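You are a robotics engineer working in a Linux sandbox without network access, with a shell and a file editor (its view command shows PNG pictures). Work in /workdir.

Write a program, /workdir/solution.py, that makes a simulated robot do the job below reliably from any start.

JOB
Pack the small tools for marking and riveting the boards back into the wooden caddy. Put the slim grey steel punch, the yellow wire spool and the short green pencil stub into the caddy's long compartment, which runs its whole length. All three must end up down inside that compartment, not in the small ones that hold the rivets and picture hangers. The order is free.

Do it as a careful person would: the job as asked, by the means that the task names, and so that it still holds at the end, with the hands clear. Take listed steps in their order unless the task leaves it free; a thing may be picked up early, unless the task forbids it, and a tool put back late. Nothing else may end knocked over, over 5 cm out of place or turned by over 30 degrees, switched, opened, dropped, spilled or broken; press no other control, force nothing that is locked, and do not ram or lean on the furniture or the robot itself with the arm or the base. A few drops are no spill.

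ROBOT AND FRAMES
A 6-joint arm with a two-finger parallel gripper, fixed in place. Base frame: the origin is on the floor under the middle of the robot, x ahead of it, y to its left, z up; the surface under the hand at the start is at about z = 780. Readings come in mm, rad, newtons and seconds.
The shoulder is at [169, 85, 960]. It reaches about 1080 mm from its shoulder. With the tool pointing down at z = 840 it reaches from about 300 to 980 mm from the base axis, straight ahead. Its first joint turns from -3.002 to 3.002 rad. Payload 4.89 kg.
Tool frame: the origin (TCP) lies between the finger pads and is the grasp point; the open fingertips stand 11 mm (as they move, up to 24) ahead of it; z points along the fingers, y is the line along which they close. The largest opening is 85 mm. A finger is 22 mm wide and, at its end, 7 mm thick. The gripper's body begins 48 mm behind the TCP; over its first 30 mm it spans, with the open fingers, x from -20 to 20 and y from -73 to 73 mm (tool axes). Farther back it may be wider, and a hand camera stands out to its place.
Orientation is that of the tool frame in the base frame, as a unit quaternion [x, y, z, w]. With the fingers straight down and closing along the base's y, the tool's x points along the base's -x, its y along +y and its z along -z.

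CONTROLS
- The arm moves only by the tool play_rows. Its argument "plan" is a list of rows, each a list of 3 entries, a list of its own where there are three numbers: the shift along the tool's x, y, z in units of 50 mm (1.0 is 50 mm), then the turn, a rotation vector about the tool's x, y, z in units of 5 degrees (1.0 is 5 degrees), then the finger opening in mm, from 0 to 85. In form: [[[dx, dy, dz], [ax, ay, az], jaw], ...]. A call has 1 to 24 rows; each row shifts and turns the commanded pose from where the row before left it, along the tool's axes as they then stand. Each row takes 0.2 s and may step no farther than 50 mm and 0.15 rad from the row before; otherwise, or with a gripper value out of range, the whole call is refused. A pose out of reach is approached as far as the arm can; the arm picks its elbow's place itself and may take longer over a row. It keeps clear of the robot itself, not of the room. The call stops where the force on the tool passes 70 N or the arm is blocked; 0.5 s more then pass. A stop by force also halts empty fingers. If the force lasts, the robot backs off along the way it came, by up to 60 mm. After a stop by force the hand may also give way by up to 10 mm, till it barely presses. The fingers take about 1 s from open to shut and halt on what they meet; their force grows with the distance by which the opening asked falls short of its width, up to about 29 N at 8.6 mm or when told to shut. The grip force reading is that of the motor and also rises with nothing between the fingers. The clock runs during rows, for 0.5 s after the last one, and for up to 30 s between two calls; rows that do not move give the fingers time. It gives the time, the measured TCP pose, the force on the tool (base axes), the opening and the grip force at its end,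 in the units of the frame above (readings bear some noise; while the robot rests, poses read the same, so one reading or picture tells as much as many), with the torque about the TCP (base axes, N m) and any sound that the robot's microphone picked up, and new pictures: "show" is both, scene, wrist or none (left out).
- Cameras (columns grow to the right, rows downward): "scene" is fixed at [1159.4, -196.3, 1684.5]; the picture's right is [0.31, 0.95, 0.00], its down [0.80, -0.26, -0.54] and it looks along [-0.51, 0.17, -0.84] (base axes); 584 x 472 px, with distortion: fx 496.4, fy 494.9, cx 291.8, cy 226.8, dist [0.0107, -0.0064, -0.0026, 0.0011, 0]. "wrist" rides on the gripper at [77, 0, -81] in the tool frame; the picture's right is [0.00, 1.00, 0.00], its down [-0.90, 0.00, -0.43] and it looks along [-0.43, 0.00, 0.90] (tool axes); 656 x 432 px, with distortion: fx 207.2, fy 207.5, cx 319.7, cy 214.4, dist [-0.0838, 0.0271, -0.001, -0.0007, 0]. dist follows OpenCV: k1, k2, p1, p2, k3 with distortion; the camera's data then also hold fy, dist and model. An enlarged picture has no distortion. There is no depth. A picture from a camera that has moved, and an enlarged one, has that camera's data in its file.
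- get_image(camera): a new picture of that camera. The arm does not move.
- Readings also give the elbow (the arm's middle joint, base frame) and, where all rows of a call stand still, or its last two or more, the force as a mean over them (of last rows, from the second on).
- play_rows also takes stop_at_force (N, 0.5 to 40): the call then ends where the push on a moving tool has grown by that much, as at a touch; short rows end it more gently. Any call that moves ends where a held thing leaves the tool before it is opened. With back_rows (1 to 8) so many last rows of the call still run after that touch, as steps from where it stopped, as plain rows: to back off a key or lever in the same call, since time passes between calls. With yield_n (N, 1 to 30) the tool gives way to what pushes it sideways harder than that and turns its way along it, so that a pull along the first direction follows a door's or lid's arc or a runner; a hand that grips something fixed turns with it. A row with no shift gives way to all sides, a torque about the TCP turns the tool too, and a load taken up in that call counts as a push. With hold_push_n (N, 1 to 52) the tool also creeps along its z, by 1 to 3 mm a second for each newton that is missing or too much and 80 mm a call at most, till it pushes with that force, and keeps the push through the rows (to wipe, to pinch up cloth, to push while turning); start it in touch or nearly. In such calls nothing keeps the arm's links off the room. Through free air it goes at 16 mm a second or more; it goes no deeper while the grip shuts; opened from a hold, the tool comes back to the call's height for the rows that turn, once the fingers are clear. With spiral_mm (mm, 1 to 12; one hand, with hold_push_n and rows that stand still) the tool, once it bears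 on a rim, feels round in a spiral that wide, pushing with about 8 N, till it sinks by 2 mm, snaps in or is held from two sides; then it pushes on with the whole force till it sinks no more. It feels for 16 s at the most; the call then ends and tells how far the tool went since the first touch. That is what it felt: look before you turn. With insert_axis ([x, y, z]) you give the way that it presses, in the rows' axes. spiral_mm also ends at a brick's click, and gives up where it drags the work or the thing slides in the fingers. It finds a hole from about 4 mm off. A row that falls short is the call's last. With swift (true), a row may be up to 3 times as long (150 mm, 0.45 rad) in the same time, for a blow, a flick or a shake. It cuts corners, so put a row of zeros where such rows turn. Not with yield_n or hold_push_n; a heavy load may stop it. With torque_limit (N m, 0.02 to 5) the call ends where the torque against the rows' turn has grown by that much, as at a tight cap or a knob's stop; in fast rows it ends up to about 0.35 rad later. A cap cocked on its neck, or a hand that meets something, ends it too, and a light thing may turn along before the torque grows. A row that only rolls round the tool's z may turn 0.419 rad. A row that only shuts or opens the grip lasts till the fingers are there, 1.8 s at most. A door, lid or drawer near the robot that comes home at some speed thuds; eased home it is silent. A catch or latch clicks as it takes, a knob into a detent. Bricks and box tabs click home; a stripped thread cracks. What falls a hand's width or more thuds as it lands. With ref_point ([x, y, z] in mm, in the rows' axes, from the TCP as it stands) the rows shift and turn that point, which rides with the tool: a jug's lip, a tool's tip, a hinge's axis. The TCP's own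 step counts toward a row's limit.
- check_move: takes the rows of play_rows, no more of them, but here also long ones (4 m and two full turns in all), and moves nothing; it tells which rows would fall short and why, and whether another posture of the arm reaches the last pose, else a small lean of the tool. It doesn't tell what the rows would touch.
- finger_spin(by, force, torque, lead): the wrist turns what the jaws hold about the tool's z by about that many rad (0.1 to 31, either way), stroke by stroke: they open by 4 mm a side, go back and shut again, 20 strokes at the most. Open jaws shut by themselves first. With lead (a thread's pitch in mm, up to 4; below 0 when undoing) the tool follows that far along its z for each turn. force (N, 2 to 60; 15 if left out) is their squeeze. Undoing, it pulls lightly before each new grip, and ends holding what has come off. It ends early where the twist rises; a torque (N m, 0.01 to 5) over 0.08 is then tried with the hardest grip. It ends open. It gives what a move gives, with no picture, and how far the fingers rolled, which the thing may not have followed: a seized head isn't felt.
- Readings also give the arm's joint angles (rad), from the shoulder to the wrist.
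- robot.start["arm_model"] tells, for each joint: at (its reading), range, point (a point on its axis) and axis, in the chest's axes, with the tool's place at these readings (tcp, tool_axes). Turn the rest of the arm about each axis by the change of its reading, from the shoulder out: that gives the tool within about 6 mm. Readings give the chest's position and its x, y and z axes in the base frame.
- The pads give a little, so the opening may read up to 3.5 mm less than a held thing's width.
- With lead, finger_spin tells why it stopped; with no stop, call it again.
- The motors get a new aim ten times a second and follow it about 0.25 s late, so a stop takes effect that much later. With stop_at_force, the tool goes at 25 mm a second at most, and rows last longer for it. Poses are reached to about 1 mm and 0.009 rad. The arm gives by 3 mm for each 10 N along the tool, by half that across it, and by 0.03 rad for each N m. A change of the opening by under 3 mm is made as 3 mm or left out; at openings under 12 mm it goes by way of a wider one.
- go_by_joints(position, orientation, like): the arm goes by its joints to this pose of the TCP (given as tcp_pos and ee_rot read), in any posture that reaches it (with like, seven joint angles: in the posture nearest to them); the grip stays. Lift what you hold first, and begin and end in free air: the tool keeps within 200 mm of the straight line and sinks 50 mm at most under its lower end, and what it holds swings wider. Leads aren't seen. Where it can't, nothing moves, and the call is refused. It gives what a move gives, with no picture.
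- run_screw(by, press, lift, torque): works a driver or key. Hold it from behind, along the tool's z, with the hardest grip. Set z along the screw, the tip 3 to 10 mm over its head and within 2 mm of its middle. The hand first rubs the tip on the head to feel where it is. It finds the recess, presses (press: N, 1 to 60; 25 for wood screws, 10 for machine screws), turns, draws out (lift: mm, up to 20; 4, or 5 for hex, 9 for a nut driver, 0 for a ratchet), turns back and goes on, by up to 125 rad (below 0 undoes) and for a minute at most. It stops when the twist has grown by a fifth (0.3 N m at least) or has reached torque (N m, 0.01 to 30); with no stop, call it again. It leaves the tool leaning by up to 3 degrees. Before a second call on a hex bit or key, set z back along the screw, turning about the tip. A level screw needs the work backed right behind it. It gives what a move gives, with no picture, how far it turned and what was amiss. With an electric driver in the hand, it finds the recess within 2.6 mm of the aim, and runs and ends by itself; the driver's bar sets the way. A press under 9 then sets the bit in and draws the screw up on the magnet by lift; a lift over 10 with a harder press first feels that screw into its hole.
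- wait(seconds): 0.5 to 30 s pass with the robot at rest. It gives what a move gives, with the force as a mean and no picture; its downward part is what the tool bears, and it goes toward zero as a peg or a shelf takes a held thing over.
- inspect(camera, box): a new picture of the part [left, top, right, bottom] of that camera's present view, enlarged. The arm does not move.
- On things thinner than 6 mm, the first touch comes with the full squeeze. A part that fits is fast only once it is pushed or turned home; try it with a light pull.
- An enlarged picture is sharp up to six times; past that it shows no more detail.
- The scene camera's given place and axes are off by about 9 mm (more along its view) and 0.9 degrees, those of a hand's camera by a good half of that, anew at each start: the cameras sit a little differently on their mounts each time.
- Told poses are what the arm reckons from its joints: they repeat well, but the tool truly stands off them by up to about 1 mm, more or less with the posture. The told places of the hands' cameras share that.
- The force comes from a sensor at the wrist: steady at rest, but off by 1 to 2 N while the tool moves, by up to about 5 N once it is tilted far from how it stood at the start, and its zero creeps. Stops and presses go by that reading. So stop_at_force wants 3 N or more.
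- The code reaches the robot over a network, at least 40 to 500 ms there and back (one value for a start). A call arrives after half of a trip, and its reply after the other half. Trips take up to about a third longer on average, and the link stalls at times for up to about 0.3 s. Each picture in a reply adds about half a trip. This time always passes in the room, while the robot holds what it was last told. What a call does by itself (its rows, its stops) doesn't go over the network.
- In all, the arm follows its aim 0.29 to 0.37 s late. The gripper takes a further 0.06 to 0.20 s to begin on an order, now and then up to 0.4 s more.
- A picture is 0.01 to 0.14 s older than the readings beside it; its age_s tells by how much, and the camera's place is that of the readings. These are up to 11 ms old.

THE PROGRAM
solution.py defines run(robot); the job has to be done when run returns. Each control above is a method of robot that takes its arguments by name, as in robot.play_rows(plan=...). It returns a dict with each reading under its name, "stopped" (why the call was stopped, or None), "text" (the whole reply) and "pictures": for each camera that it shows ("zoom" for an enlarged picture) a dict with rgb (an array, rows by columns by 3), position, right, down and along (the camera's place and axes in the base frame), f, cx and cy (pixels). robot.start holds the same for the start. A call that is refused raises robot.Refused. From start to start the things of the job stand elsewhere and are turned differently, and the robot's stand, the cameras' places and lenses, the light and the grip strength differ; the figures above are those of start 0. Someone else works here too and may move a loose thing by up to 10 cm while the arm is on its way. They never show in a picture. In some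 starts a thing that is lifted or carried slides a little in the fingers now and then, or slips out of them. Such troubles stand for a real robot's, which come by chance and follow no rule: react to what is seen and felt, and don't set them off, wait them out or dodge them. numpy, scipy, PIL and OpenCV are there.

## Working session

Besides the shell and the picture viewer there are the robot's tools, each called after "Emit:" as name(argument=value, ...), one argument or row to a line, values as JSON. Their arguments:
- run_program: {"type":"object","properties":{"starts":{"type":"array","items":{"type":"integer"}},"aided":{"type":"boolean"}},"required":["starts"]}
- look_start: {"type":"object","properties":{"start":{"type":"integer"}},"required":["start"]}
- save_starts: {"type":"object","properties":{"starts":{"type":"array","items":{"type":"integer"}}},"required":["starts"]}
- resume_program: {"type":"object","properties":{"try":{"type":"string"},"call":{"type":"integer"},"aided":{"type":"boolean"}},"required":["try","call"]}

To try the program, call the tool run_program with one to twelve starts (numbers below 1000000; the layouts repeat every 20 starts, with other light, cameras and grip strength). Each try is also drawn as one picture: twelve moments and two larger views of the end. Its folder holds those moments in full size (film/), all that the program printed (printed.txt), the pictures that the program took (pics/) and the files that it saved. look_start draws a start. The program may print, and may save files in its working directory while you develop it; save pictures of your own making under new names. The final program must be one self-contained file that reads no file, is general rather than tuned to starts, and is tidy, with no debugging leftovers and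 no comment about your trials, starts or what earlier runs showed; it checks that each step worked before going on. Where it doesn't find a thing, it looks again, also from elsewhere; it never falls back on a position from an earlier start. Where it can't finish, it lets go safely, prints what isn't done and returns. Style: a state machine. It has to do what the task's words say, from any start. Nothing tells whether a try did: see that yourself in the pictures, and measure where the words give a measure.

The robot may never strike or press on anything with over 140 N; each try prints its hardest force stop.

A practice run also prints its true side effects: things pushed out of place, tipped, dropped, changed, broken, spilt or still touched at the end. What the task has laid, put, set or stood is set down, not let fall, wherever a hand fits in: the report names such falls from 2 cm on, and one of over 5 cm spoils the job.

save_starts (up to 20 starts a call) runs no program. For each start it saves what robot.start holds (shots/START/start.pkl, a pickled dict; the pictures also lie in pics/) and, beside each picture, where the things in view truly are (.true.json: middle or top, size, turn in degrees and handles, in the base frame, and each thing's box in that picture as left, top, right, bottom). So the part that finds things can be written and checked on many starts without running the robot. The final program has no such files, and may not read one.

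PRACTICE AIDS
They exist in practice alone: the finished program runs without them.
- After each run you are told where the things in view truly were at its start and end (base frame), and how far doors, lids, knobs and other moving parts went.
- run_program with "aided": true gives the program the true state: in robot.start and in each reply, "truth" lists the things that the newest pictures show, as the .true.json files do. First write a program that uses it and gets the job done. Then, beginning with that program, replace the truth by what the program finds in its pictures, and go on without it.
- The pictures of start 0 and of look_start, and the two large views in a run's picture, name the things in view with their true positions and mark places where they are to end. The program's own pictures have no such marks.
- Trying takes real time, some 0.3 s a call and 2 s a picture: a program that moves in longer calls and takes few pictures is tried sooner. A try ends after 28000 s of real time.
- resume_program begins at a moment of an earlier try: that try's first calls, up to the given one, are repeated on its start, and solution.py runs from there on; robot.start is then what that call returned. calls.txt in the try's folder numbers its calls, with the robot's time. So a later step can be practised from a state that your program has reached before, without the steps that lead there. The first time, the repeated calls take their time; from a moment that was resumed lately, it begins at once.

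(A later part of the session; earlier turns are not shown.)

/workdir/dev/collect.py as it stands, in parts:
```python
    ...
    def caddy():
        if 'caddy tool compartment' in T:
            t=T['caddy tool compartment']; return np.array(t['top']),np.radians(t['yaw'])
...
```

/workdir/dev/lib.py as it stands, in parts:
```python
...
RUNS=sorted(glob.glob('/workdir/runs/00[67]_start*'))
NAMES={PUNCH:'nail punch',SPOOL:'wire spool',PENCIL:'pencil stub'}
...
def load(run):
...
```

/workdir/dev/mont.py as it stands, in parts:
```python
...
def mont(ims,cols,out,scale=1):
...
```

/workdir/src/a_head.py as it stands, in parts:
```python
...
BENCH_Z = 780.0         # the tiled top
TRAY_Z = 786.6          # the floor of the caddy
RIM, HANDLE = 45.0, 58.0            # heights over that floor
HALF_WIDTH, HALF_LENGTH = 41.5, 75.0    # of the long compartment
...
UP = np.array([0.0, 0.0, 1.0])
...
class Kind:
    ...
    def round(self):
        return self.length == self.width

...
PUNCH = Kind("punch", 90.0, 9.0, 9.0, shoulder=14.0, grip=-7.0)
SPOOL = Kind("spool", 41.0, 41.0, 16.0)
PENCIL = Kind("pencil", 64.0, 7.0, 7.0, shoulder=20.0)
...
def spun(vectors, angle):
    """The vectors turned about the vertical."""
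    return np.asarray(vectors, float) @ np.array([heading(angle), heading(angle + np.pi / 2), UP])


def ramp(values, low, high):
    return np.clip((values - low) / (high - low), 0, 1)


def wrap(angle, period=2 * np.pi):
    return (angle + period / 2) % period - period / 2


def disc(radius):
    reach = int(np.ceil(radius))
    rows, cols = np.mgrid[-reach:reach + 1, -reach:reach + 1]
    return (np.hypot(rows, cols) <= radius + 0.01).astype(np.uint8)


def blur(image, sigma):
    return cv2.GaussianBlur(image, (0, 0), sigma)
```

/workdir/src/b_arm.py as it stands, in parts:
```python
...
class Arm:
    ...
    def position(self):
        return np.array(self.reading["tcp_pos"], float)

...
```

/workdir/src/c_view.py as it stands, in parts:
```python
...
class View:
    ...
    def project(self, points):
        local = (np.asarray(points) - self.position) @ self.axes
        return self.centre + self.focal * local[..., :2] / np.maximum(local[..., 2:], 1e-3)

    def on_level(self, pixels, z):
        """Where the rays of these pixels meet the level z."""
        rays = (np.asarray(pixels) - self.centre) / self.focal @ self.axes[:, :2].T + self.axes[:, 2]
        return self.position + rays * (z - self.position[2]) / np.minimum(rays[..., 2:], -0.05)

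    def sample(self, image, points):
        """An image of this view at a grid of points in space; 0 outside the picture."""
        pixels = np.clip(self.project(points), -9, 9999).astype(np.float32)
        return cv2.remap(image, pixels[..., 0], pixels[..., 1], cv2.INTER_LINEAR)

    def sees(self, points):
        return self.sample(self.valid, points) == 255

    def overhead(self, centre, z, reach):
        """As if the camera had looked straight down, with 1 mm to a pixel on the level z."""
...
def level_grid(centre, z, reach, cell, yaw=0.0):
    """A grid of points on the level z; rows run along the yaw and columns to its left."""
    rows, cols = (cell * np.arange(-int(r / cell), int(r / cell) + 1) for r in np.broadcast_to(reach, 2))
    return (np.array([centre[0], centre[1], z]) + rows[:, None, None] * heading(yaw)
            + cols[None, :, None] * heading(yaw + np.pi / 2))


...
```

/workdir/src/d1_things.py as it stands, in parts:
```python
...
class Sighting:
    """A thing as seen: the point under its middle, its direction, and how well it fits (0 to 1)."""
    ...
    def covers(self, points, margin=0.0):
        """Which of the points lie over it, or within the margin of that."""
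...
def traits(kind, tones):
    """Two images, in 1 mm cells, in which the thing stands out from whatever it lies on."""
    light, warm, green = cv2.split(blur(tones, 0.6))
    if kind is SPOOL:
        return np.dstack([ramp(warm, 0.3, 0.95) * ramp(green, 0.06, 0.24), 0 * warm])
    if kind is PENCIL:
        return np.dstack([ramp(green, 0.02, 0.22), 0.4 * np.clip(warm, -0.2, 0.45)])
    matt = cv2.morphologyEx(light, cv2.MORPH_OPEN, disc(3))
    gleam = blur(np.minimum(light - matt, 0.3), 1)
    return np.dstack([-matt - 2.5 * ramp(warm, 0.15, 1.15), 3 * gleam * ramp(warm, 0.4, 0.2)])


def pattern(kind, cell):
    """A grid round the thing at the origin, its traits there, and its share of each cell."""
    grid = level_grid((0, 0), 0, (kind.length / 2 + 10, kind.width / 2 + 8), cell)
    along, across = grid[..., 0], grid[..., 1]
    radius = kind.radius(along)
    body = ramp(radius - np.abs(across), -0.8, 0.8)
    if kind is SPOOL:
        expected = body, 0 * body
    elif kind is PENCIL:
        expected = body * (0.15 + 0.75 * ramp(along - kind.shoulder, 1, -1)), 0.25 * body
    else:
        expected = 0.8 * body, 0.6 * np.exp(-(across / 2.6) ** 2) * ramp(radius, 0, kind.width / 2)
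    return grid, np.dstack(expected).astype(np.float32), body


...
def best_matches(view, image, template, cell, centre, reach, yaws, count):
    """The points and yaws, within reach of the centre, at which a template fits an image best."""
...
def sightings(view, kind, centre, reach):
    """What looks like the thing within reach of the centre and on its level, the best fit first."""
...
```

View /tmp/m.png

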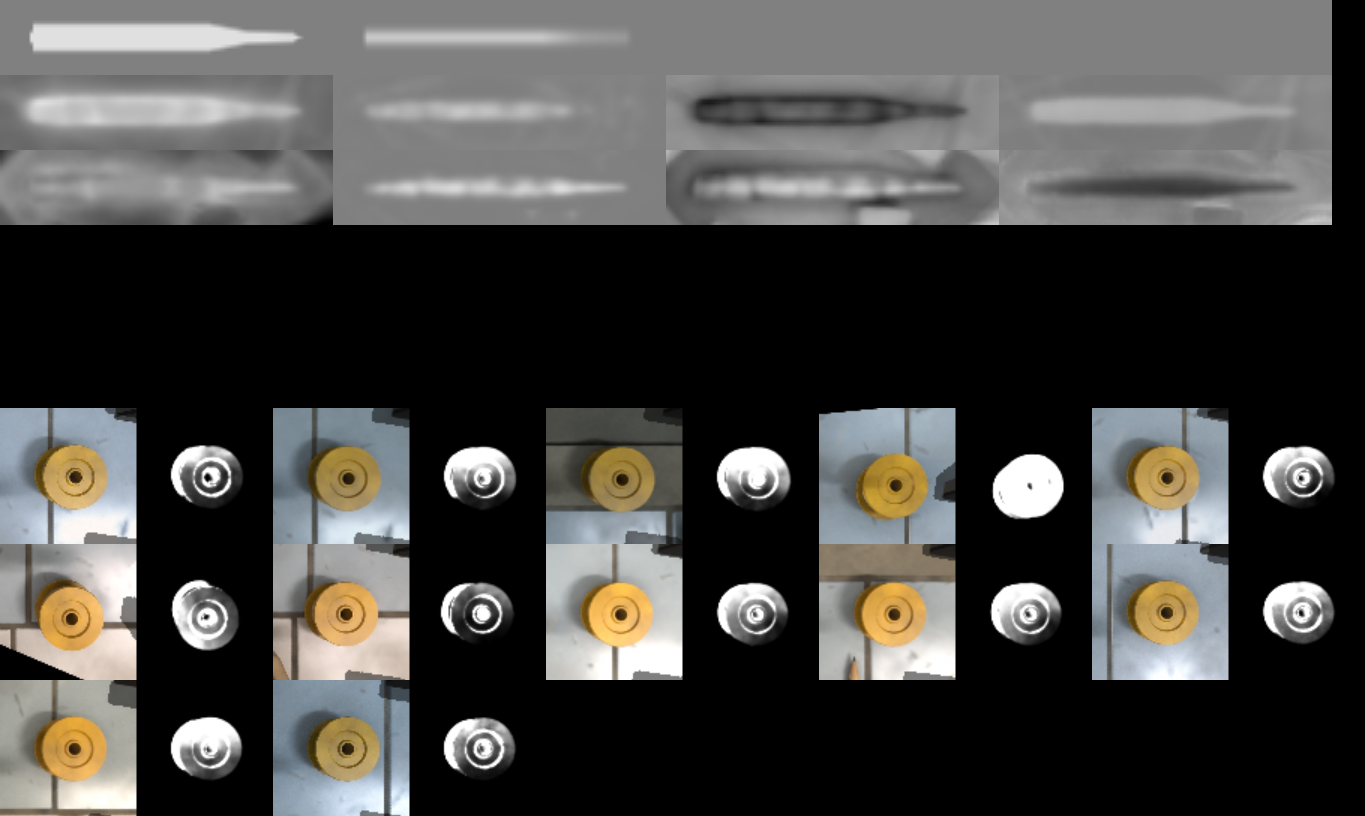

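```bash
cd /workdir && python3 - <<'EOF'
s=open('src/d1_things.py').read()
s=s.replace("ramp(warm, 0.3, 0.95) * ramp(green, 0.06, 0.24)","ramp(warm, 0.2, 0.4) * ramp(green - 0.1 * warm, 0.015, 0.06)")
old=s[s.index("    matt = cv2"):s.index("def pattern")]
new='''    matt = cv2.morphologyEx(light, cv2.MORPH_OPEN, disc(3))
    dark = np.minimum(cv2.morphologyEx(matt, cv2.MORPH_BLACKHAT, disc(10)), 0.7)
    grey = ramp(np.abs(warm - 0.05), 0.35, 0.03)
    gleam = blur(np.minimum(light - matt, 0.3), 1)
    return np.dstack([grey * (P[0] + P[1] * dark), P[2] * gleam * grey])


P=[0.7,0.8,3,0.6]
'''
s=s.replace(old,new)
s=s.replace("expected = 0.8 * body, 0.6 * np.exp(-(across / 2.6) ** 2) * ramp(radius, 0, kind.width / 2)",
 "ridge = np.exp(-(across / 3) ** 2) * ramp(along, -43, -35) * ramp(along, 30, 15)\n        expected = 0.8 * body, P[3] * ridge")
open('src/d1_things.py','w').write(s)
EOF
cat > dev/t4.py <<'EOF'
exec(open('/workdir/dev/lib.py').read())
cv2.setNumThreads(1)
kind={'punch':PUNCH,'spool':SPOOL,'pencil':PENCIL}[sys.argv[1]]; n=NAMES[kind]
if len(sys.argv)>2: P[:]=eval(sys.argv[2])
R={}
for r in RUNS:
    L,_=load(r)
    for i,l in enumerate(L):
        v=l['v']
        if l['tag'].startswith(('held','hover','cal')) or ('_' in l['tag'] and kind.name not in l['tag']): continue
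        c=v.on_level(np.array([328,218.]),BENCH_Z); reach=330 if l['tag']=='survey' else 130
        t=l['T'].get(n)
        if l['tag']=='caddy': c=np.array(l['T']['caddy tool compartment']['top'],float); c[2]=TRAY_Z; reach=70
        S=sightings(v,kind,c,reach); o=R.setdefault(l['tag'][:3],dict(true=[],flip=[],false=[],err=[]))
        dist=lambda s: np.linalg.norm(s.foot[:2]-t['centre'][:2]) if t else 999
        o['false'].append(max([s.fit for s in S if dist(s)>50],default=0))
        vis=t and v.sees(np.array(t['centre'],float)[None,None]+np.array([[[0,0,0],[20,20,0],[-20,-20,0],[20,-20,0],[-20,20,0]]])).all()
        if l['tag']=='caddy' and t and np.linalg.norm(t['centre'][:2]-c[:2])>80: vis=False
        if not vis: continue
        right=lambda s: dist(s)<6 and (kind is not PUNCH or np.cos(s.yaw-np.radians(t['yaw']))>0.9)
        good=[s for s in S if right(s)]
        o['true'].append(good[0].fit if good else 0)
        if good:
            o['flip'].append(good[0].fit-max([s.fit for s in S if dist(s)<=50 and (not right(s) or np.cos(s.yaw-good[0].yaw)<0) and not kind.round],default=0)); o['err'].append(dist(good[0]))
print(sys.argv[1:])
for k,o in R.items():
    f=lambda a,n=4: np.array(a)[:n].round(2).tolist()
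    print(' ',k,'true',f(sorted(o['true'])),round(np.median(o['true']),2),'margin',f(sorted(o['flip'])),'false',f(sorted(o['false'])[::-1]),'err',f(sorted(o['err'])[::-1],2))
EOF
(for a in "punch [0.7,0.8,3,0.6]" "punch [0.7,0.8,2,0.4]" spool; do python3 dev/t4.py $a; done > /tmp/o1.txt &  for a in "punch [0.35,1,2.5,0.5]" "punch [0.5,1,4,0.8]" pencil; do python3 dev/t4.py $a; done  >/tmp/o2.txt; wait); cat /tmp/o1.txt /tmp/o2.txt
```

```text
['punch', '[0.7,0.8,3,0.6]']
  sur true [0.0, 0.78, 0.82, 0.82] 0.87 margin [-0.01, 0.02, 0.04, 0.04] false [0.68, 0.68, 0.68, 0.67] err [3.42, 2.35]
  cad true [0.0, 0.0, 0.0, 0.0] 0.76 margin [-0.05, -0.04, -0.04, -0.03] false [0.64, 0.64, 0.6, 0.53] err [5.98, 5.53]
  far true [0.83, 0.83, 0.86, 0.88] 0.9 margin [0.03, 0.03, 0.04, 0.05] false [0.68, 0.67, 0.67, 0.67] err [3.06, 2.65]
  nea true [0.82, 0.89, 0.91, 0.91] 0.91 margin [0.05, 0.05, 0.08, 0.08] false [0.82, 0.69, 0.67, 0.66] err [2.71, 2.7]
['punch', '[0.7,0.8,2,0.4]']
  sur true [0.0, 0.0, 0.0, 0.78] 0.87 margin [-0.02, 0.02, 0.05, 0.05] false [0.73, 0.73, 0.72, 0.72] err [3.14, 2.42]
  cad true [0.0, 0.0, 0.0, 0.0] 0.73 margin [-0.03, -0.0, -0.0, 0.0] false [0.68, 0.68, 0.59, 0.56] err [5.57, 5.16]
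  far true [0.81, 0.83, 0.87, 0.89] 0.9 margin [0.03, 0.04, 0.05, 0.06] false [0.72, 0.72, 0.71, 0.7] err [3.05, 2.61]
  nea true [0.81, 0.9, 0.91, 0.92] 0.91 margin [0.05, 0.06, 0.08, 0.09] false [0.87, 0.76, 0.73, 0.71] err [3.16, 2.02]
['spool']
  sur true [0.97, 0.97, 0.97, 0.97] 0.98 margin [0.97, 0.97, 0.97, 0.97] false [0.22, 0.22, 0.21, 0.2] err [1.71, 1.39]
  cad true [0.91, 0.91, 0.91, 0.91] 0.94 margin [0.91, 0.91, 0.91, 0.91] false [0.37, 0.36, 0.34, 0.32] err [2.15, 2.13]
  far true [0.98, 0.98, 0.98, 0.99] 0.99 margin [0.98, 0.98, 0.98, 0.99] false [0.24, 0.23, 0.21, 0.2] err [1.75, 1.47]
  nea true [0.0, 0.94, 0.95, 0.96] 0.98 margin [0.94, 0.95, 0.96, 0.97] false [0.24, 0.18, 0.18, 0.05] err [1.97, 1.52]
['punch', '[0.35,1,2.5,0.5]']
  sur true [0.78, 0.83, 0.83, 0.84] 0.88 margin [-0.01, 0.03, 0.04, 0.05] false [0.73, 0.73, 0.73, 0.72] err [3.18, 2.31]
  cad true [0.0, 0.0, 0.0, 0.0] 0.51 margin [-0.04, -0.03, -0.03, -0.01] false [0.69, 0.69, 0.68, 0.68] err [5.93, 5.86]
  far true [0.83, 0.83, 0.87, 0.88] 0.9 margin [0.03, 0.05, 0.05, 0.06] false [0.7, 0.7, 0.69, 0.68] err [2.92, 2.58]
  nea true [0.83, 0.9, 0.92, 0.92] 0.92 margin [0.05, 0.06, 0.08, 0.08] false [0.74, 0.71, 0.71, 0.69] err [2.81, 2.67]
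['punch', '[0.5,1,4,0.8]']
  sur true [0.77, 0.79, 0.83, 0.84] 0.86 margin [-0.01, 0.02, 0.03, 0.04] false [0.65, 0.64, 0.64, 0.64] err [3.55, 2.45]
  cad true [0.0, 0.0, 0.0, 0.0] 0.71 margin [-0.04, -0.04, -0.04, -0.03] false [0.61, 0.61, 0.61, 0.61] err [5.49, 4.93]
  far true [0.82, 0.85, 0.86, 0.86] 0.89 margin [0.03, 0.03, 0.04, 0.04] false [0.63, 0.63, 0.62, 0.6] err [3.24, 2.3]
  nea true [0.84, 0.89, 0.91, 0.92] 0.91 margin [0.04, 0.05, 0.07, 0.07] false [0.67, 0.65, 0.63, 0.62] err [2.85, 2.71]
['pencil']
  sur true [0.97, 0.97, 0.97, 0.97] 0.98 margin [0.01, 0.01, 0.01, 0.01] false [0.7, 0.68, 0.62, 0.56] err [1.51, 0.96]
  cad true [0.8, 0.88, 0.91, 0.92] 0.92 margin [-0.01, -0.0, -0.0, -0.0] false [0.49, 0.45, 0.44, 0.42] err [3.22, 1.34]
  far true [0.75, 0.92, 0.97, 0.98] 0.99 margin [0.01, 0.01, 0.01, 0.01] false [0.18, 0.15, 0.11, 0.06] err [1.66, 1.57]
  nea true [0.98, 0.99, 0.99, 0.99] 0.99 margin [0.01, 0.01, 0.01, 0.01] false [0.14, 0.05, 0.04, 0.04] err [2.11, 2.07]
```

```bash
cd /workdir && python3 - <<'EOF'
s=open('src/d1_things.py').read()
s=s.replace("np.dstack([grey * (P[0] + P[1] * dark), P[2] * gleam * grey])","np.dstack([grey * (0.5 + dark), 4 * gleam * grey])").replace("P=[0.7,0.8,3,0.6]\n","").replace("P[3] * ridge","0.8 * ridge")
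s=s.replace("        return np.dstack([ramp(green, 0.02, 0.22), 0.4 * np.clip(warm, -0.2, 0.45)])",
"        both = np.dstack([ramp(green, 0.02, 0.22), 0.7 * np.clip(warm, -0.2, 0.45)])\n        return cv2.morphologyEx(both, cv2.MORPH_TOPHAT, disc(7))")
s=s.replace("0.25 * body","0.4 * body")
open('src/d1_things.py','w').write(s)
EOF
cat > src/d2_caddy.py <<'EOF'
# --------------------------------------------------------------------------- the caddy

# Its boards, from the middle of the long compartment's floor: across, along and upwards.
CADDY_BASE = (-138.0, 48.0, -81.0, 81.0, BENCH_Z - TRAY_Z, 0.0)
CADDY_BOARDS = [
    (-130.0, -52.0, -18.0, -13.0, 0.0, 40.0),   # dividers of the small compartments
    (-130.0, -52.0, 8.0, 12.5, 0.0, 40.0),
    (-138.0, -130.0, -81.0, 81.0, 0.0, 43.0),   # their back wall
    (-138.0, 48.0, -81.0, -75.5, 0.0, RIM),     # ends
    (-138.0, 48.0, 75.5, 81.0, 0.0, RIM),
    (42.0, 48.0, -81.0, 81.0, 0.0, RIM),        # outer wall of the long compartment
    (-52.0, -42.0, -81.0, 81.0, 0.0, RIM),      # middle wall
    (-54.5, -42.0, -88.0, 92.0, RIM, HANDLE),   # handle
]


@dataclass
class Caddy:
    """The middle of the long compartment's floor, and the direction from the handle to it."""
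    origin: np.ndarray
    yaw: float
    fit: float = 0.0

    def local(self, points):
        return spun(points - self.origin, -self.yaw)

    def corners(self, box):
        """A box's eight corners; the upper four come last."""
        return self.origin + spun([(a, b, z) for z in box[4:] for a in box[:2] for b in box[2:4]], self.yaw)

    def draw(self, view, floor, side, top):
        """Its picture in the view, with these values on its floor and its boards' faces."""
        image = np.zeros((*view.valid.shape, np.size(floor)), np.uint8)
        base, boards = self.corners(CADDY_BASE), [self.corners(box) for box in CADDY_BOARDS]
        faces = [(base, side), (base[4:], floor)] + [(board, side) for board in boards]
        for points, value in faces + [(board[4:], top) for board in boards]:
            outline = cv2.convexHull(np.rint(16 * view.project(points)).astype(np.int32))
            cv2.fillConvexPoly(image, outline, value, cv2.LINE_8, 4)
        return image


EOF
cat > dev/t10.py <<'EOF'
exec(open('/workdir/dev/lib.py').read())
ims=[]
for ri,tags in ((0,(2,8)),(1,(8,12)),(2,(12,20))):
    L,_=load(RUNS[ri])
    for i in tags:
        l=L[i]; t=l['T']['caddy tool compartment']; c=Caddy(np.array([*t['top'][:2],TRAY_Z]),np.radians(t['yaw']))
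        m=c.draw(l['v'],60,140,250)[...,0]; e=cv2.Canny(m,20,40)>0
        im=l['rgb'][...,::-1].copy(); im[e]=(0,0,255); im[l['v'].valid==0]//=2; ims.append(im)
mont(ims,2,'/tmp/m.png',1.1)
EOF
python3 dev/t10.py
```

```text
(no output)
```

View /tmp/m.png

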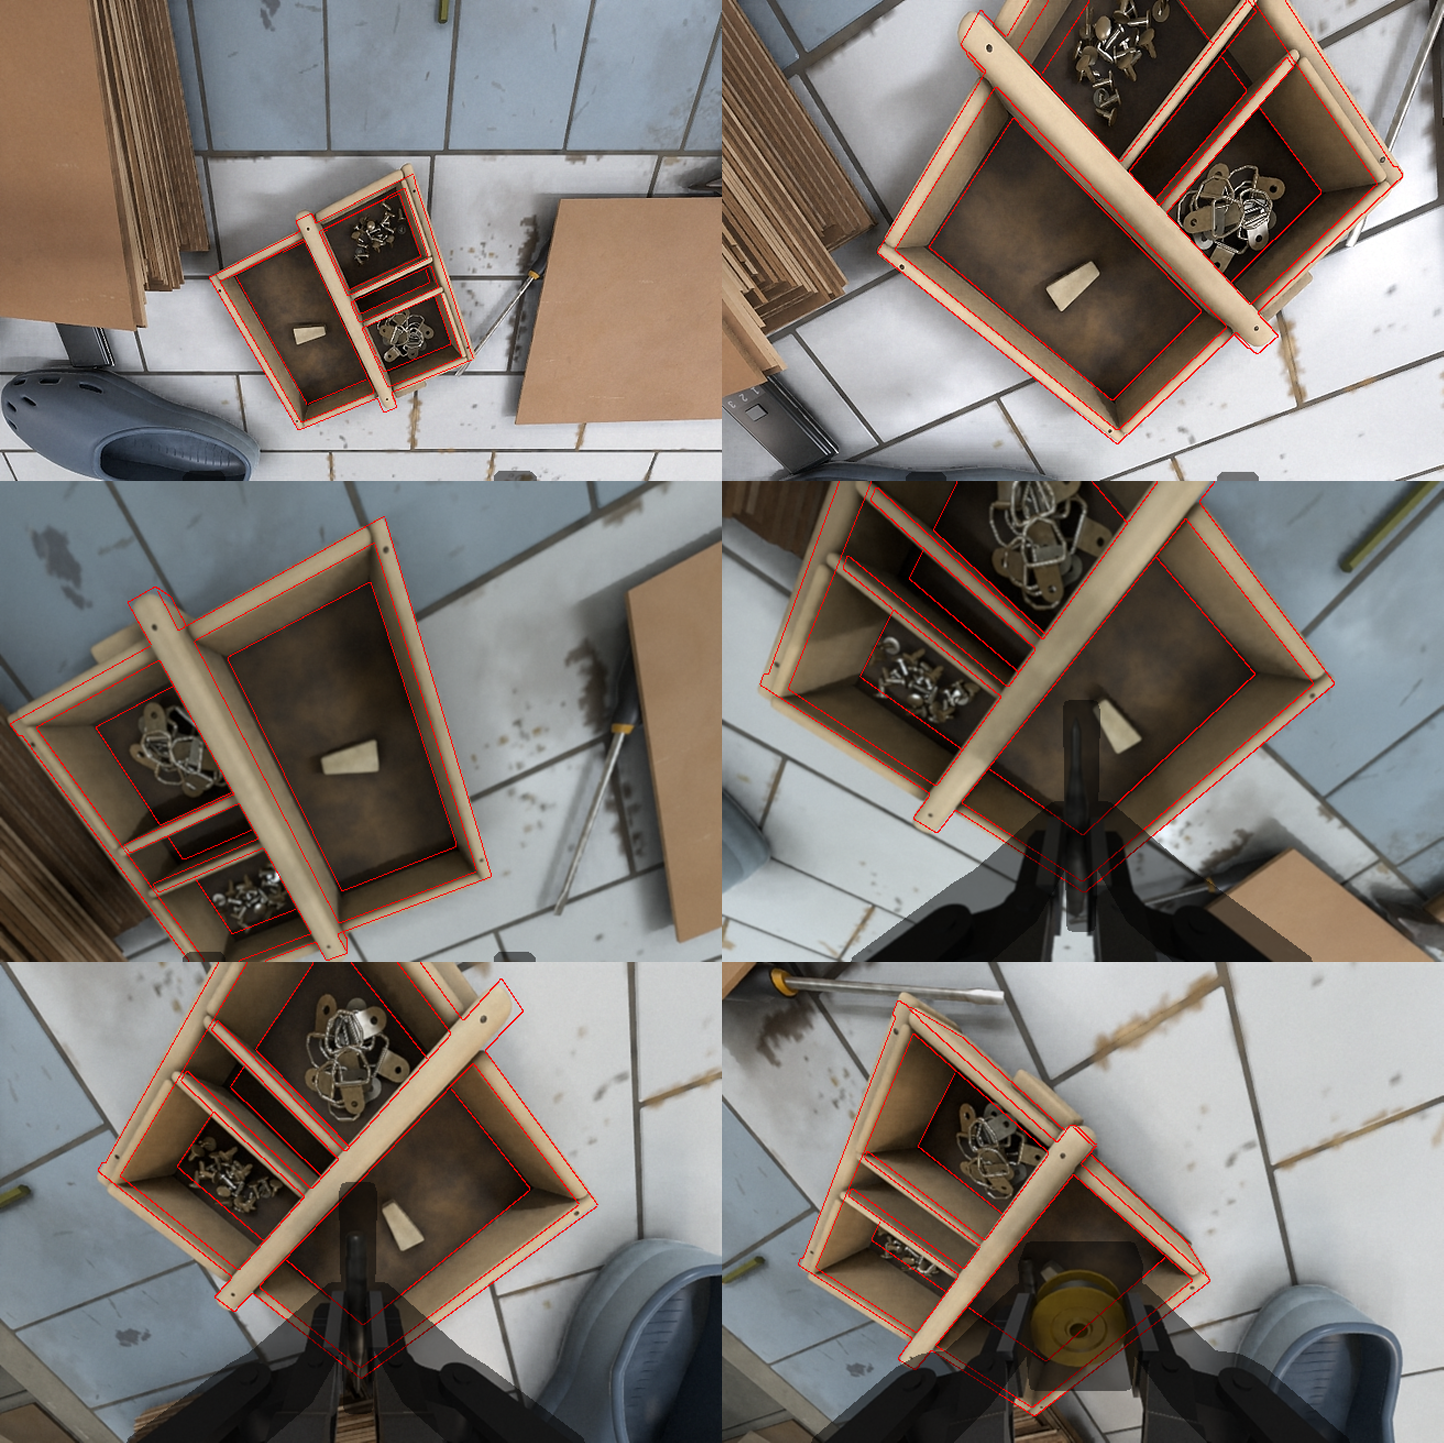

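```bash
cd /workdir && python3 - <<'EOF'
s=open('src/d2_caddy.py').read()
s=s.replace("(-138.0, 48.0","(-139.0, 48.0").replace("(-138.0, -130.0","(-139.0, -130.0")
s+='''def caddy_traits(tones):
    """Two images: where there is wood, and how light that wood is."""
    light, warm, _ = cv2.split(blur(tones, 0.6))
    wood = ramp(warm, 0.08, 0.22)
    level = np.average(light, weights=wood + 1e-6)
    return np.dstack([0.6 * wood, wood * np.clip(light - level, -0.8, 0.8)]).astype(np.float32)


def caddy_pattern(view, caddy):
    drawn = caddy.draw(view, floor=(60, 0), side=(60, 60), top=(60, 120)).astype(np.float32) / 100
    drawn[..., 1] -= drawn[..., 0]
    return drawn


def fit_caddy(view, guess):
    """The caddy's pose near the guess at which its edges agree best with the picture."""
    middle = guess.corners(CADDY_BASE).mean(0)
    top = view.overhead(middle, TRAY_Z + RIM, 150)
    image = caddy_traits(top.tones)

    def posed(change):
        return Caddy(guess.origin + [*change[:2], 0], guess.yaw + change[2] / 80)

    def mismatch(change, where, fine, coarse):
        drawn = caddy_pattern(top, posed(change))
        wanted = (blur(drawn, fine + 0.4) - cv2.blur(drawn, (coarse, coarse)))[where]
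        return -(found * wanted).sum() / np.sqrt((found ** 2).sum() * (wanted ** 2).sum() + 1e-6)

    change = np.zeros(3)
    for fine, coarse in ((2.5, 31), (0.7, 11)):
        near = cv2.dilate(caddy_pattern(top, posed(change))[..., 0], disc(5)) > 0
        where = near & (cv2.erode(top.valid, disc(3)) > 0)
        found = (blur(image, fine) - cv2.blur(image, (coarse, coarse)))[where]
        best = minimize(mismatch, change, (where, fine, coarse), method="Nelder-Mead",
                        options={"initial_simplex": change + np.vstack([np.zeros(3), 1.6 * fine * np.eye(3)]),
                                 "xatol": 0.2 * fine, "fatol": 0.002, "maxfev": 80})
        change = best.x
    return replace(posed(change), fit=-best.fun * min(where.sum() / (0.4 * near.sum() + 1), 1))


def find_caddy(view, reach=260):
    """The best fit of the caddy within reach of the point under the camera."""
    under = np.array([*view.position[:2], TRAY_Z + RIM])
    top = view.overhead(under, under[2], reach + 110)
    offset = np.array([-np.mean(CADDY_BASE[:2]), 0, -RIM])
    template = top.sample(blur(caddy_pattern(top, Caddy(under + offset, 0.0)), 2),
                          level_grid(under, under[2], (108, 96), 4.0))
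    yaws = np.linspace(-np.pi, np.pi, 60, endpoint=False)
    matches = best_matches(top, caddy_traits(top.tones), template, 4.0, under, reach, yaws, 1)
    fits = [fit_caddy(view, Caddy(point + spun(offset, way), way))
            for point, yaw in matches for way in (yaw, yaw + np.pi)]
    return max(fits, key=lambda caddy: caddy.fit, default=Caddy(under, 0.0))


'''
open('src/d2_caddy.py','w').write(s)
EOF
cat > dev/t11.py <<'EOF'
exec(open('/workdir/dev/lib.py').read())
cv2.setNumThreads(1)
for r in RUNS[int(sys.argv[1])::2]:
    L,_=load(r); t0=time.time(); out=[]; t=L[8]['T']['caddy tool compartment']
    tr=Caddy(np.array([*t['top'][:2],TRAY_Z]),np.radians(t['yaw'])); n=0
    for i,l in enumerate(L):
        if l['tag']=='survey' or (l['tag']=='caddy' and n<2): c=find_caddy(l['v']); n+=l['tag']=='caddy'
        elif l['tag'].startswith('hover'): c=fit_caddy(l['v'],Caddy(tr.origin+[1,-1,0],tr.yaw+0.01))
        else: continue
        d=tr.local(c.origin)
        out.append(f"{l['tag'][0]}{c.fit:.2f}"+(f"({d[0]:.1f},{d[1]:.1f},{np.degrees(wrap(c.yaw-tr.yaw)):.1f})" if np.linalg.norm(d)<150 else 'x'))
        if i==8: out.append('flip%.2f'%fit_caddy(l['v'],Caddy(tr.origin+spun([-91,0,0],tr.yaw),tr.yaw+np.pi)).fit)
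    print(r[-3:],f"{time.time()-t0:.0f}s",' '.join(out))
EOF
(python3 dev/t11.py 0 > /tmp/o1.txt & python3 dev/t11.py 1 >/tmp/o2.txt; wait); cat /tmp/o1.txt /tmp/o2.txt
```

```text
100 5s s0.09x s0.21x s0.57(-1.4,-0.4,0.3) s0.30(-2.9,-2.7,2.8) c0.65(0.5,0.1,0.6) flip0.23 h0.64(-0.1,0.5,0.8) c0.64(0.5,-0.3,0.4) h0.59(1.4,-0.8,0.4) h0.59(-0.4,0.4,1.0)
101 5s s0.07x s0.24x s0.57(-0.8,0.5,0.4) s0.31(-0.1,-0.6,-1.1) c0.66(0.3,0.2,0.4) flip0.23 h0.61(-0.8,0.5,1.0) c0.65(-0.0,0.3,0.4) h0.41(0.0,1.0,0.4) h0.58(-1.4,0.2,0.5)
103 5s s0.04x s0.15x s0.56(-0.3,0.8,0.0) s0.03x c0.65(-0.2,1.1,0.5) flip0.22 h0.62(-0.3,0.6,0.9) c0.64(0.1,0.4,0.3) h0.65(0.7,0.2,0.2) h0.63(-0.8,0.5,0.4)
105 5s s0.04x s0.24x s0.59(-0.1,0.1,0.4) s0.27(-93.8,-5.3,-178.2) c0.63(0.5,-0.5,0.1) flip0.26 h0.38(0.9,0.3,-0.9) c0.60(0.4,-0.1,0.4) h0.43(0.3,0.2,0.8) h0.52(1.3,-0.2,1.1)
107 5s s0.12x s0.21x s0.58(-0.1,-1.0,0.4) s0.35(1.3,-0.6,-1.0) c0.66(0.8,-1.0,0.0) flip0.22 h0.43(1.0,1.2,0.1) c0.63(0.7,-0.5,0.4) h0.44(0.3,-0.2,0.9) h0.50(1.5,-0.3,0.9)
109 5s s0.05x s0.15x s0.55(-1.3,-0.1,0.2) s0.04x c0.66(-1.4,-0.2,0.1) flip0.22 h0.66(-0.8,-0.1,0.8) c0.64(-1.1,0.0,0.4) h0.66(-1.8,-0.2,0.3) h0.59(-0.6,0.3,1.0)
117 4s s0.03x s0.25x s0.62(-0.5,-1.0,-0.1) s0.54(-1.1,-1.4,0.7) c0.60(-0.3,-0.7,0.2) flip0.23 h0.59(-0.8,-0.6,0.2) c0.61(-0.5,-0.2,-0.0) h0.38(-0.8,-3.3,1.0) h0.56(0.2,-2.0,1.2)
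102 4s s0.04x s0.05x s0.53(0.5,-0.5,-0.2) s0.03x c0.63(0.7,-0.6,0.2) flip0.21 h0.40(1.6,0.6,-0.6) c0.61(1.0,-0.6,0.2) h0.43(0.1,0.9,0.7) h0.49(2.1,-0.2,0.8)
104 4s s0.04x s0.24x s0.57(-0.8,0.1,0.4) s0.31(0.1,-0.8,-1.0) c0.65(-0.1,-0.7,0.4) flip0.22 h0.67(-0.9,-0.1,0.7) c0.63(-0.2,-0.4,0.4) h0.40(-0.4,1.0,0.2) h0.61(-0.7,-0.1,0.8)
106 5s s0.12x s0.17x s0.59(-0.8,-0.1,0.3) s0.34(-0.5,-0.1,-1.0) c0.64(0.0,-0.4,0.4) flip0.23 h0.63(-0.7,-0.5,0.7) c0.62(0.1,-0.4,0.3) h0.40(-0.5,0.8,0.8) h0.61(-1.7,-0.1,0.6)
108 4s s0.11x s0.21x s0.58(-1.1,0.3,0.3) s0.36(0.2,-0.1,-1.0) c0.65(-0.4,0.4,0.6) flip0.22 h0.42(0.3,0.7,-0.7) c0.63(-0.4,0.1,0.4) h0.39(-0.3,1.2,0.2)
```

```bash
cd /workdir && python3 - <<'EOF'
s=open('src/d2_caddy.py').read()
s+='''def long_floor(view, caddy):
    """The view, cut down to the floor of the long compartment."""
    floor = caddy.draw(view, floor=255, side=0, top=0)[..., 0]
    long_side = np.zeros_like(floor)
    corners = caddy.corners((-HALF_WIDTH, HALF_WIDTH, -HALF_LENGTH, HALF_LENGTH, 0, 0))
    cv2.fillConvexPoly(long_side, cv2.convexHull(np.rint(view.project(corners)).astype(np.int32)), 255)
    return replace(view, valid=view.valid & floor & long_side)


def light_scraps(floor, points):
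    """At which points of a 1 mm grid something of light wood lies on the dark floor."""
    light, seen = floor.sample(floor.tones, points)[..., 0], floor.sees(points)
    lighter = seen & (light > np.median(light[seen]) + 0.75)
    return cv2.morphologyEx(lighter.astype(np.uint8), cv2.MORPH_OPEN, disc(3)) > 0


'''
open('src/d2_caddy.py','w').write(s)
EOF
cat > dev/t12.py <<'EOF'
exec(open('/workdir/dev/lib.py').read())
ims=[]
for r in RUNS:
    L,_=load(r); out=[]
    for i,l in enumerate(L):
        if l['tag']!='caddy': continue
        t=l['T']['caddy tool compartment']; c=fit_caddy(l['v'],Caddy(np.array([*t['top'][:2],TRAY_Z]),np.radians(t['yaw'])))
        f=long_floor(l['v'],c); g=level_grid(c.origin,TRAY_Z+6,(48,82),1,c.yaw)
        im=l['v'].sample(l['rgb'],g)[...,::-1].copy(); im=cv2.resize(im,None,fx=2,fy=2); o=''
        def edge(m,col): im[cv2.Canny(cv2.resize(m.astype(np.uint8)*255,None,fx=2,fy=2),50,100)>0]=col
        edge(light_scraps(f,g+7*UP),(255,0,0))
        for k,n in NAMES.items():
            S=sightings(f,k,c.origin,65); s=S[0] if S else Sighting(k,c.origin,0)
            t=l['T'].get(n); inside=t and np.linalg.norm(c.local(np.array(t['centre']))[:2])<85
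            o+=f" {s.fit:.2f}"+(f"({np.linalg.norm(s.foot[:2]-t['centre'][:2]):.0f})" if inside else 'x')
            if s.fit>0.6: edge(s.covers(g),(0,0,255))
        out.append(o)
        if i in (8,len(L)-1): ims.append(im)
    print(r[-3:],' |'.join(out))
mont(ims,4,'/tmp/m.png')
EOF
python3 dev/t12.py; python3 - <<'EOF'
import pickle,glob,numpy as np
o=set()
for f in sorted(glob.glob('/workdir/shots/*/start.pkl')):
    s=pickle.load(open(f,'rb')); w=s['pictures']['wrist']; o.add((np.array(w['rgb']).shape,round(w['f']),round(w['cx']),round(w['cy']),tuple(np.round(s['tcp_pos']).astype(int).tolist())))
print(sorted(o))
EOF
```

```text
100  0.14x 0.00x 0.12x | 0.72(7) 0.00x 0.06x | 0.71(6) 0.94(1) 0.07x | 0.66(9) 0.94(1) 0.87(1)
117  0.14x 0.01x 0.17x | 0.78(6) 0.01x 0.13x | 0.78(6) 0.91(1) 0.11x | 0.77(6) 0.91(1) 0.90(11)
101  0.15x 0.00x 0.11x | 0.75(14) 0.00x 0.14x | 0.74(14) 0.93(1) 0.15x | 0.73(12) 0.93(1) 0.90(1)
102  0.17x 0.00x 0.13x | 0.78(4) 0.00x 0.15x | 0.78(4) 0.93(1) 0.16x | 0.75(2) 0.91(1) 0.84(15)
103  0.17x 0.00x 0.10x | 0.79(14) 0.00x 0.09x | 0.79(13) 0.94(2) 0.14x | 0.78(14) 0.94(2) 0.90(12)
104  0.15x 0.01x 0.05x | 0.73(4) 0.01x 0.09x | 0.74(4) 0.94(0) 0.13x | 0.75(4) 0.94(0) 0.89(1)
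105  0.12x 0.04x 0.08x | 0.78(5) 0.05x 0.10x | 0.77(5) 0.91(0) 0.11x | 0.75(5) 0.91(0) 0.77(13)
106  0.13x 0.02x 0.11x | 0.77(13) 0.04x 0.14x | 0.77(14) 0.94(0) 0.16x | 0.73(14) 0.95(0) 0.90(1)
107  0.14x 0.02x 0.13x | 0.77(6) 0.02x 0.07x | 0.77(6) 0.93(1) 0.07x | 0.76(9) 0.93(1) 0.87(12)
108  0.11x 0.04x 0.14x | 0.78(4) 0.03x 0.15x | 0.77(5) 0.91(1) 0.13x
109  0.13x 0.01x 0.09x | 0.72(8) 0.01x 0.07x | 0.72(8) 0.93(1) 0.08x | 0.72(8) 0.93(1) 0.88(1)
[((432, 656, 3), 207, 320, 214, (333, -305, 1103)), ((432, 656, 3), 207, 320, 214, (391, -306, 1089)), ((432, 656, 3), 207, 320, 214, (423, -288, 1072)), ((432, 656, 3), 207, 320, 214, (431, 129, 1154)), ((432, 656, 3), 207, 320, 214, (438, -362, 1097)), ((432, 656, 3), 207, 320, 214, (439, -210, 1140)), ((432, 656, 3), 207, 320, 214, (443, 372, 1111)), ((432, 656, 3), 207, 320, 214, (443, 439, 1079)), ((432, 656, 3), 207, 320, 214, (465, -180, 1120)), ((432, 656, 3), 207, 320, 214, (498, 318, 1099)), ((432, 656, 3), 207, 320, 214, (511, -358, 1087)), ((432, 656, 3), 207, 320, 214, (522, 203, 1086)), ((432, 656, 3), 207, 320, 214, (522, 320, 1157)), ((432, 656, 3), 207, 320, 214, (546, -126, 1115)), ((432, 656, 3), 207, 320, 214, (560, 42, 1140)), ((432, 656, 3), 207, 320, 214, (562, -30, 1152)), ((432, 656, 3), 207, 320, 214, (573, 19, 1071)), ((432, 656, 3), 207, 320, 214, (575, 101, 1086)), ((432, 656, 3), 207, 320, 214, (583, 196, 1082)), ((432, 656, 3), 207, 320, 214, (591, 49, 1098))]
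```

View /tmp/m.png

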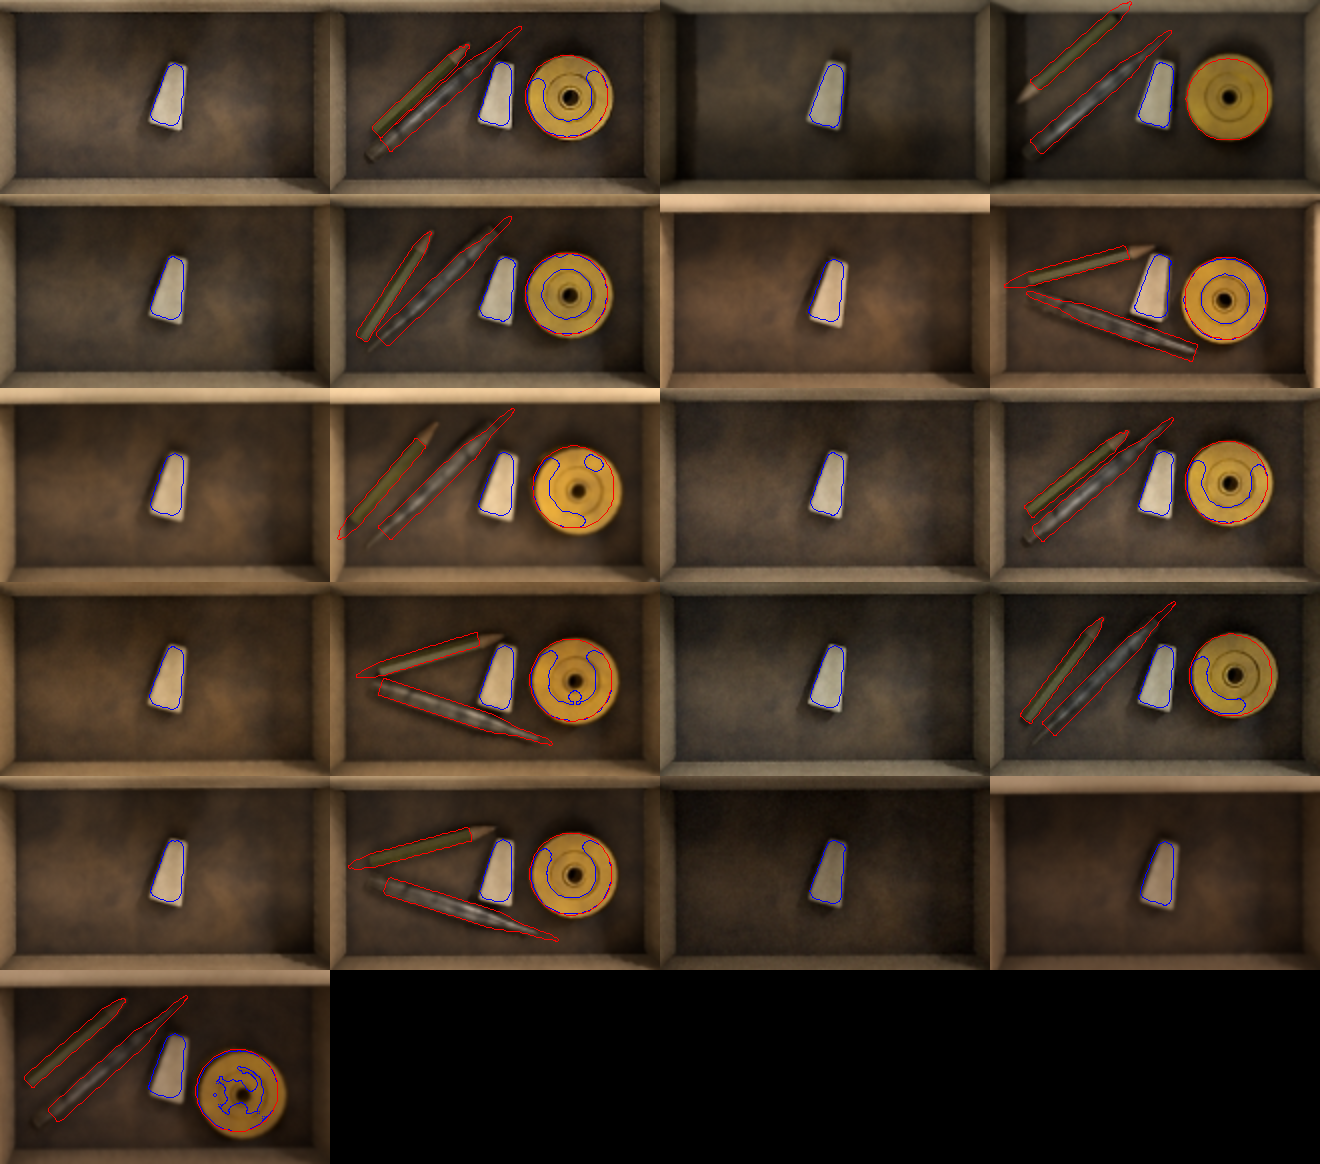

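Emit:
run_program(
  starts=[110,111],
)

```text
start 110: the program ran to its end; ended at 216 s after 97 calls; force stops 0; side effects: none; picture: runs/012_start110/film.png
truly, at the start (base frame, mm): nail punch middle [679.0, 361.0, 785.0], turned -69.0 degrees; caddy tool compartment top [849.0, -216.0, 787.0], turned -66.0 degrees; wire spool middle [646.0, -8.0, 788.0], turned -105.0 degrees; pencil stub middle [581.0, -100.0, 783.0], turned -90.0 degrees; screwdriver middle [819.0, -10.0, 789.0], turned -31.0 degrees; hammer middle [613.0, 155.0, 792.0], turned -171.0 degrees; picture hanger middle [835.0, -122.0, 792.0], turned -125.0 degrees; wooden caddy middle [830.0, -173.0, 812.0], turned -66.0 degrees; picture hanger middle [850.0, -97.0, 793.0], turned 147.0 degrees; picture hanger ring middle [854.0, -122.0, 801.0], turned to 29.5 degrees (shut 0.0, open 100.0); picture hanger middle [850.0, -136.0, 795.0], turned 162.0 degrees; picture hanger middle [869.0, -110.0, 798.0], turned -90.0 degrees; wood offcut middle [851.0, -214.0, 793.0], turned -78.0 degrees; picture hanger middle [663.0, 257.0, 781.0], turned -150.0 degrees; work board middle [842.0, 236.0, 789.0], turned -89.0 degrees
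truly, at the end (base frame, mm): nail punch middle [838.0, -243.0, 792.0], turned 7.0 degrees; caddy tool compartment top [849.0, -216.0, 787.0], turned -65.0 degrees; wire spool middle [882.0, -202.0, 795.0], turned 146.0 degrees; pencil stub middle [814.0, -211.0, 791.0], turned 129.0 degrees; wooden caddy middle [830.0, -173.0, 812.0], turned -65.0 degrees; picture hanger ring middle [854.0, -122.0, 801.0], turned to 29.5 degrees (shut 0.0, open 100.0); picture hanger middle [854.0, -130.0, 796.0], turned -106.0 degrees; picture hanger middle [850.0, -136.0, 794.0], turned 161.0 degrees; picture hanger middle [854.0, -122.0, 796.0], turned 166.0 degrees; picture hanger ring middle [856.0, -107.0, 800.0], turned to 26.6 degrees (shut 0.0, open 100.0); picture hanger ring middle [839.0, -124.0, 794.0], turned to 6.0 degrees (shut 0.0, open 100.0); picture hanger ring middle [848.0, -131.0, 794.0], turned to -7.6 degrees (shut 0.0, open 100.0); picture hanger ring middle [853.0, -109.0, 797.0], turned to 19.0 degrees (shut 0.0, open 100.0); split rivet middle [772.0, -148.0, 794.0], turned 147.0 degrees; picture hanger middle [835.0, -122.0, 792.0], turned -125.0 degrees; picture hanger middle [856.0, -122.0, 793.0], turned 156.0 degrees
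truly, parts that move: picture hanger ring turns from 0 (shut) to 100 (open) degrees: 29.5 at the start, -2.9 to 29.6 on the way, 29.5 at the end; picture hanger ring turns from 0 (shut) to 100 (open) degrees: 29.5 at the start, 29.5 to 29.6 on the way, 29.5 at the end; picture hanger ring turns from 0 (shut) to 100 (open) degrees: 26.7 at the start, 26.7 to 26.7 on the way, 26.7 at the end; picture hanger ring turns from 0 (shut) to 100 (open) degrees: 5.9 at the start, 5.9 to 6 on the way, 6 at the end; picture hanger ring turns from 0 (shut) to 100 (open) degrees: 26.6 at the start, 26.6 to 26.6 on the way, 26.6 at the end; picture hanger ring turns from 0 (shut) to 100 (open) degrees: -7.6 at the start, -7.6 to -7.6 on the way, -7.6 at the end; picture hanger ring turns from 0 (shut) to 100 (open) degrees: -2.9 at the start, -2.9 to -2.9 on the way, -2.9 at the end; picture hanger ring turns from 0 (shut) to 100 (open) degrees: 18.8 at the start, 18.8 to 18.8 on the way, 18.8 at the end
Done: the punch, the spool and the pencil are in the long compartment.
surv[0.83 0.99 0.97] insp[0.59:0]
punch appr[0.81@678,360] low(0.59,0.94,0.01) desc[0.81@678,360] grip[9.4/18] hover(0.43,1.46,1.77) carr[z940] down(0.24,3.19,1.83) lowe insp[0.55:1]
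spool appr[0.99@645,-8] low(0.98,0.19,0.36) desc[1.00@645,-8] grip[41.0/59] hover(0.41,2.53,9.29) carr[z883] down(0.30,3.08,10.85) lowe insp[0.53:2]
pencil appr[0.99@581,-100] low(0.95,0.73,0.20) desc[0.98@582,-100] grip[7.0/25] hover(0.49,1.53,6.60) carr[z883] down(0.31,3.76,6.40) lowe insp[0.52:3]
pencil fini t=216

start 111: the program ran to its end; ended at 312 s after 135 calls; force stops 0; side effects: none; picture: runs/012_start111/film.png
truly, at the start (base frame, mm): nail punch middle [698.0, 373.0, 785.0], turned 99.0 degrees; caddy tool compartment top [849.0, -216.0, 787.0], turned -66.0 degrees; wire spool middle [560.0, -41.0, 788.0], turned -156.0 degrees; pencil stub middle [581.0, -100.0, 783.0], turned -90.0 degrees; hammer middle [613.0, 155.0, 792.0], turned -171.0 degrees; picture hanger middle [663.0, 257.0, 781.0], turned -150.0 degrees; screwdriver middle [819.0, -10.0, 789.0], turned -31.0 degrees
truly, at the end (base frame, mm): nail punch middle [698.0, 373.0, 785.0], turned 99.0 degrees; caddy tool compartment top [849.0, -216.0, 787.0], turned -66.0 degrees; wire spool middle [816.0, -230.0, 795.0], turned -160.0 degrees; pencil stub middle [884.0, -203.0, 791.0], turned -121.0 degrees; wooden caddy middle [830.0, -173.0, 812.0], turned -66.0 degrees; picture hanger ring middle [854.0, -122.0, 801.0], turned to 29.2 degrees (shut 0.0, open 100.0); picture hanger middle [850.0, -136.0, 794.0], turned 162.0 degrees; picture hanger middle [854.0, -130.0, 796.0], turned -106.0 degrees; picture hanger middle [854.0, -122.0, 796.0], turned 167.0 degrees; picture hanger ring middle [856.0, -107.0, 800.0], turned to 27.1 degrees (shut 0.0, open 100.0); picture hanger ring middle [839.0, -124.0, 794.0], turned to 5.9 degrees (shut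 0.0, open 100.0); picture hanger ring middle [848.0, -131.0, 793.0], turned to -7.5 degrees (shut 0.0, open 100.0); picture hanger ring middle [853.0, -109.0, 797.0], turned to 19.0 degrees (shut 0.0, open 100.0); split rivet middle [772.0, -147.0, 794.0], turned 147.0 degrees; picture hanger middle [835.0, -122.0, 792.0], turned -125.0 degrees; picture hanger middle [856.0, -122.0, 793.0], turned 156.0 degrees
truly, parts that move: picture hanger ring turns from 0 (shut) to 100 (open) degrees: -2.9 at the start, -2.9 to 29.5 on the way, 26.5 at the end; picture hanger ring turns from 0 (shut) to 100 (open) degrees: 29.5 at the start, 29.2 to 29.6 on the way, 29.2 at the end; picture hanger ring turns from 0 (shut) to 100 (open) degrees: 26.7 at the start, 26.7 to 26.7 on the way, 26.7 at the end; picture hanger ring turns from 0 (shut) to 100 (open) degrees: 5.9 at the start, 5.9 to 5.9 on the way, 5.9 at the end; picture hanger ring turns from 0 (shut) to 100 (open) degrees: -7.6 at the start, -7.6 to -7.5 on the way, -7.5 at the end; picture hanger ring turns from 0 (shut) to 100 (open) degrees: 26.6 at the start, 26.6 to 26.6 on the way, 26.6 at the end; phone wake key slides from 0 (shut) to 1 (open) mm: -0 at the start, -0 to -0 on the way, -0 at the end; picture hanger ring turns from 0 (shut) to 100 (open) degrees: 18.8 at the start, 18.8 to 18.8 on the way, 18.8 at the end
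Not done: punch not seen in the long compartment.
surv[0.79 0.98 0.98] insp[0.59:0]
punch appr[0.78@695,386,z809] appr[0.82@698,371,z803] appr[0.81@698,370,z801] low(0.34,1.93,-10.52) desc[0.73@698,370,z791] appr[0.78@695,387,z810] appr[0.81@698,372,z804] appr[0.82@698,370,z802] low(0.32,4.27,-12.22) desc[0.73@698,370,z793] appr[0.79@695,385,z809] appr[0.81@698,372,z803] appr[0.81@698,370,z802] low(0.32,22.83,0.71) desc[0.76@697,373] appr[0.78@695,388,z810] appr[0.82@698,372,z803] appr[0.81@698,370,z802] low(0.34,3.20,-9.89) desc[0.74@698,371,z791]
spool appr[0.98@559,-41] low(0.98,0.30,0.86) desc[0.99@560,-40] grip[40.8/59] hover(0.46,1.83,9.27) carr[z902] down(0.38,3.39,9.27) lowe insp[0.55:1]
pencil appr[0.98@582,-99] low(0.95,0.81,0.40) desc[0.98@582,-99] grip[7.1/25] hover(0.62,0.72,0.10) carr[z883] down(0.52,1.74,0.81) lowe insp[0.54:2]
pencil fini t=312
```

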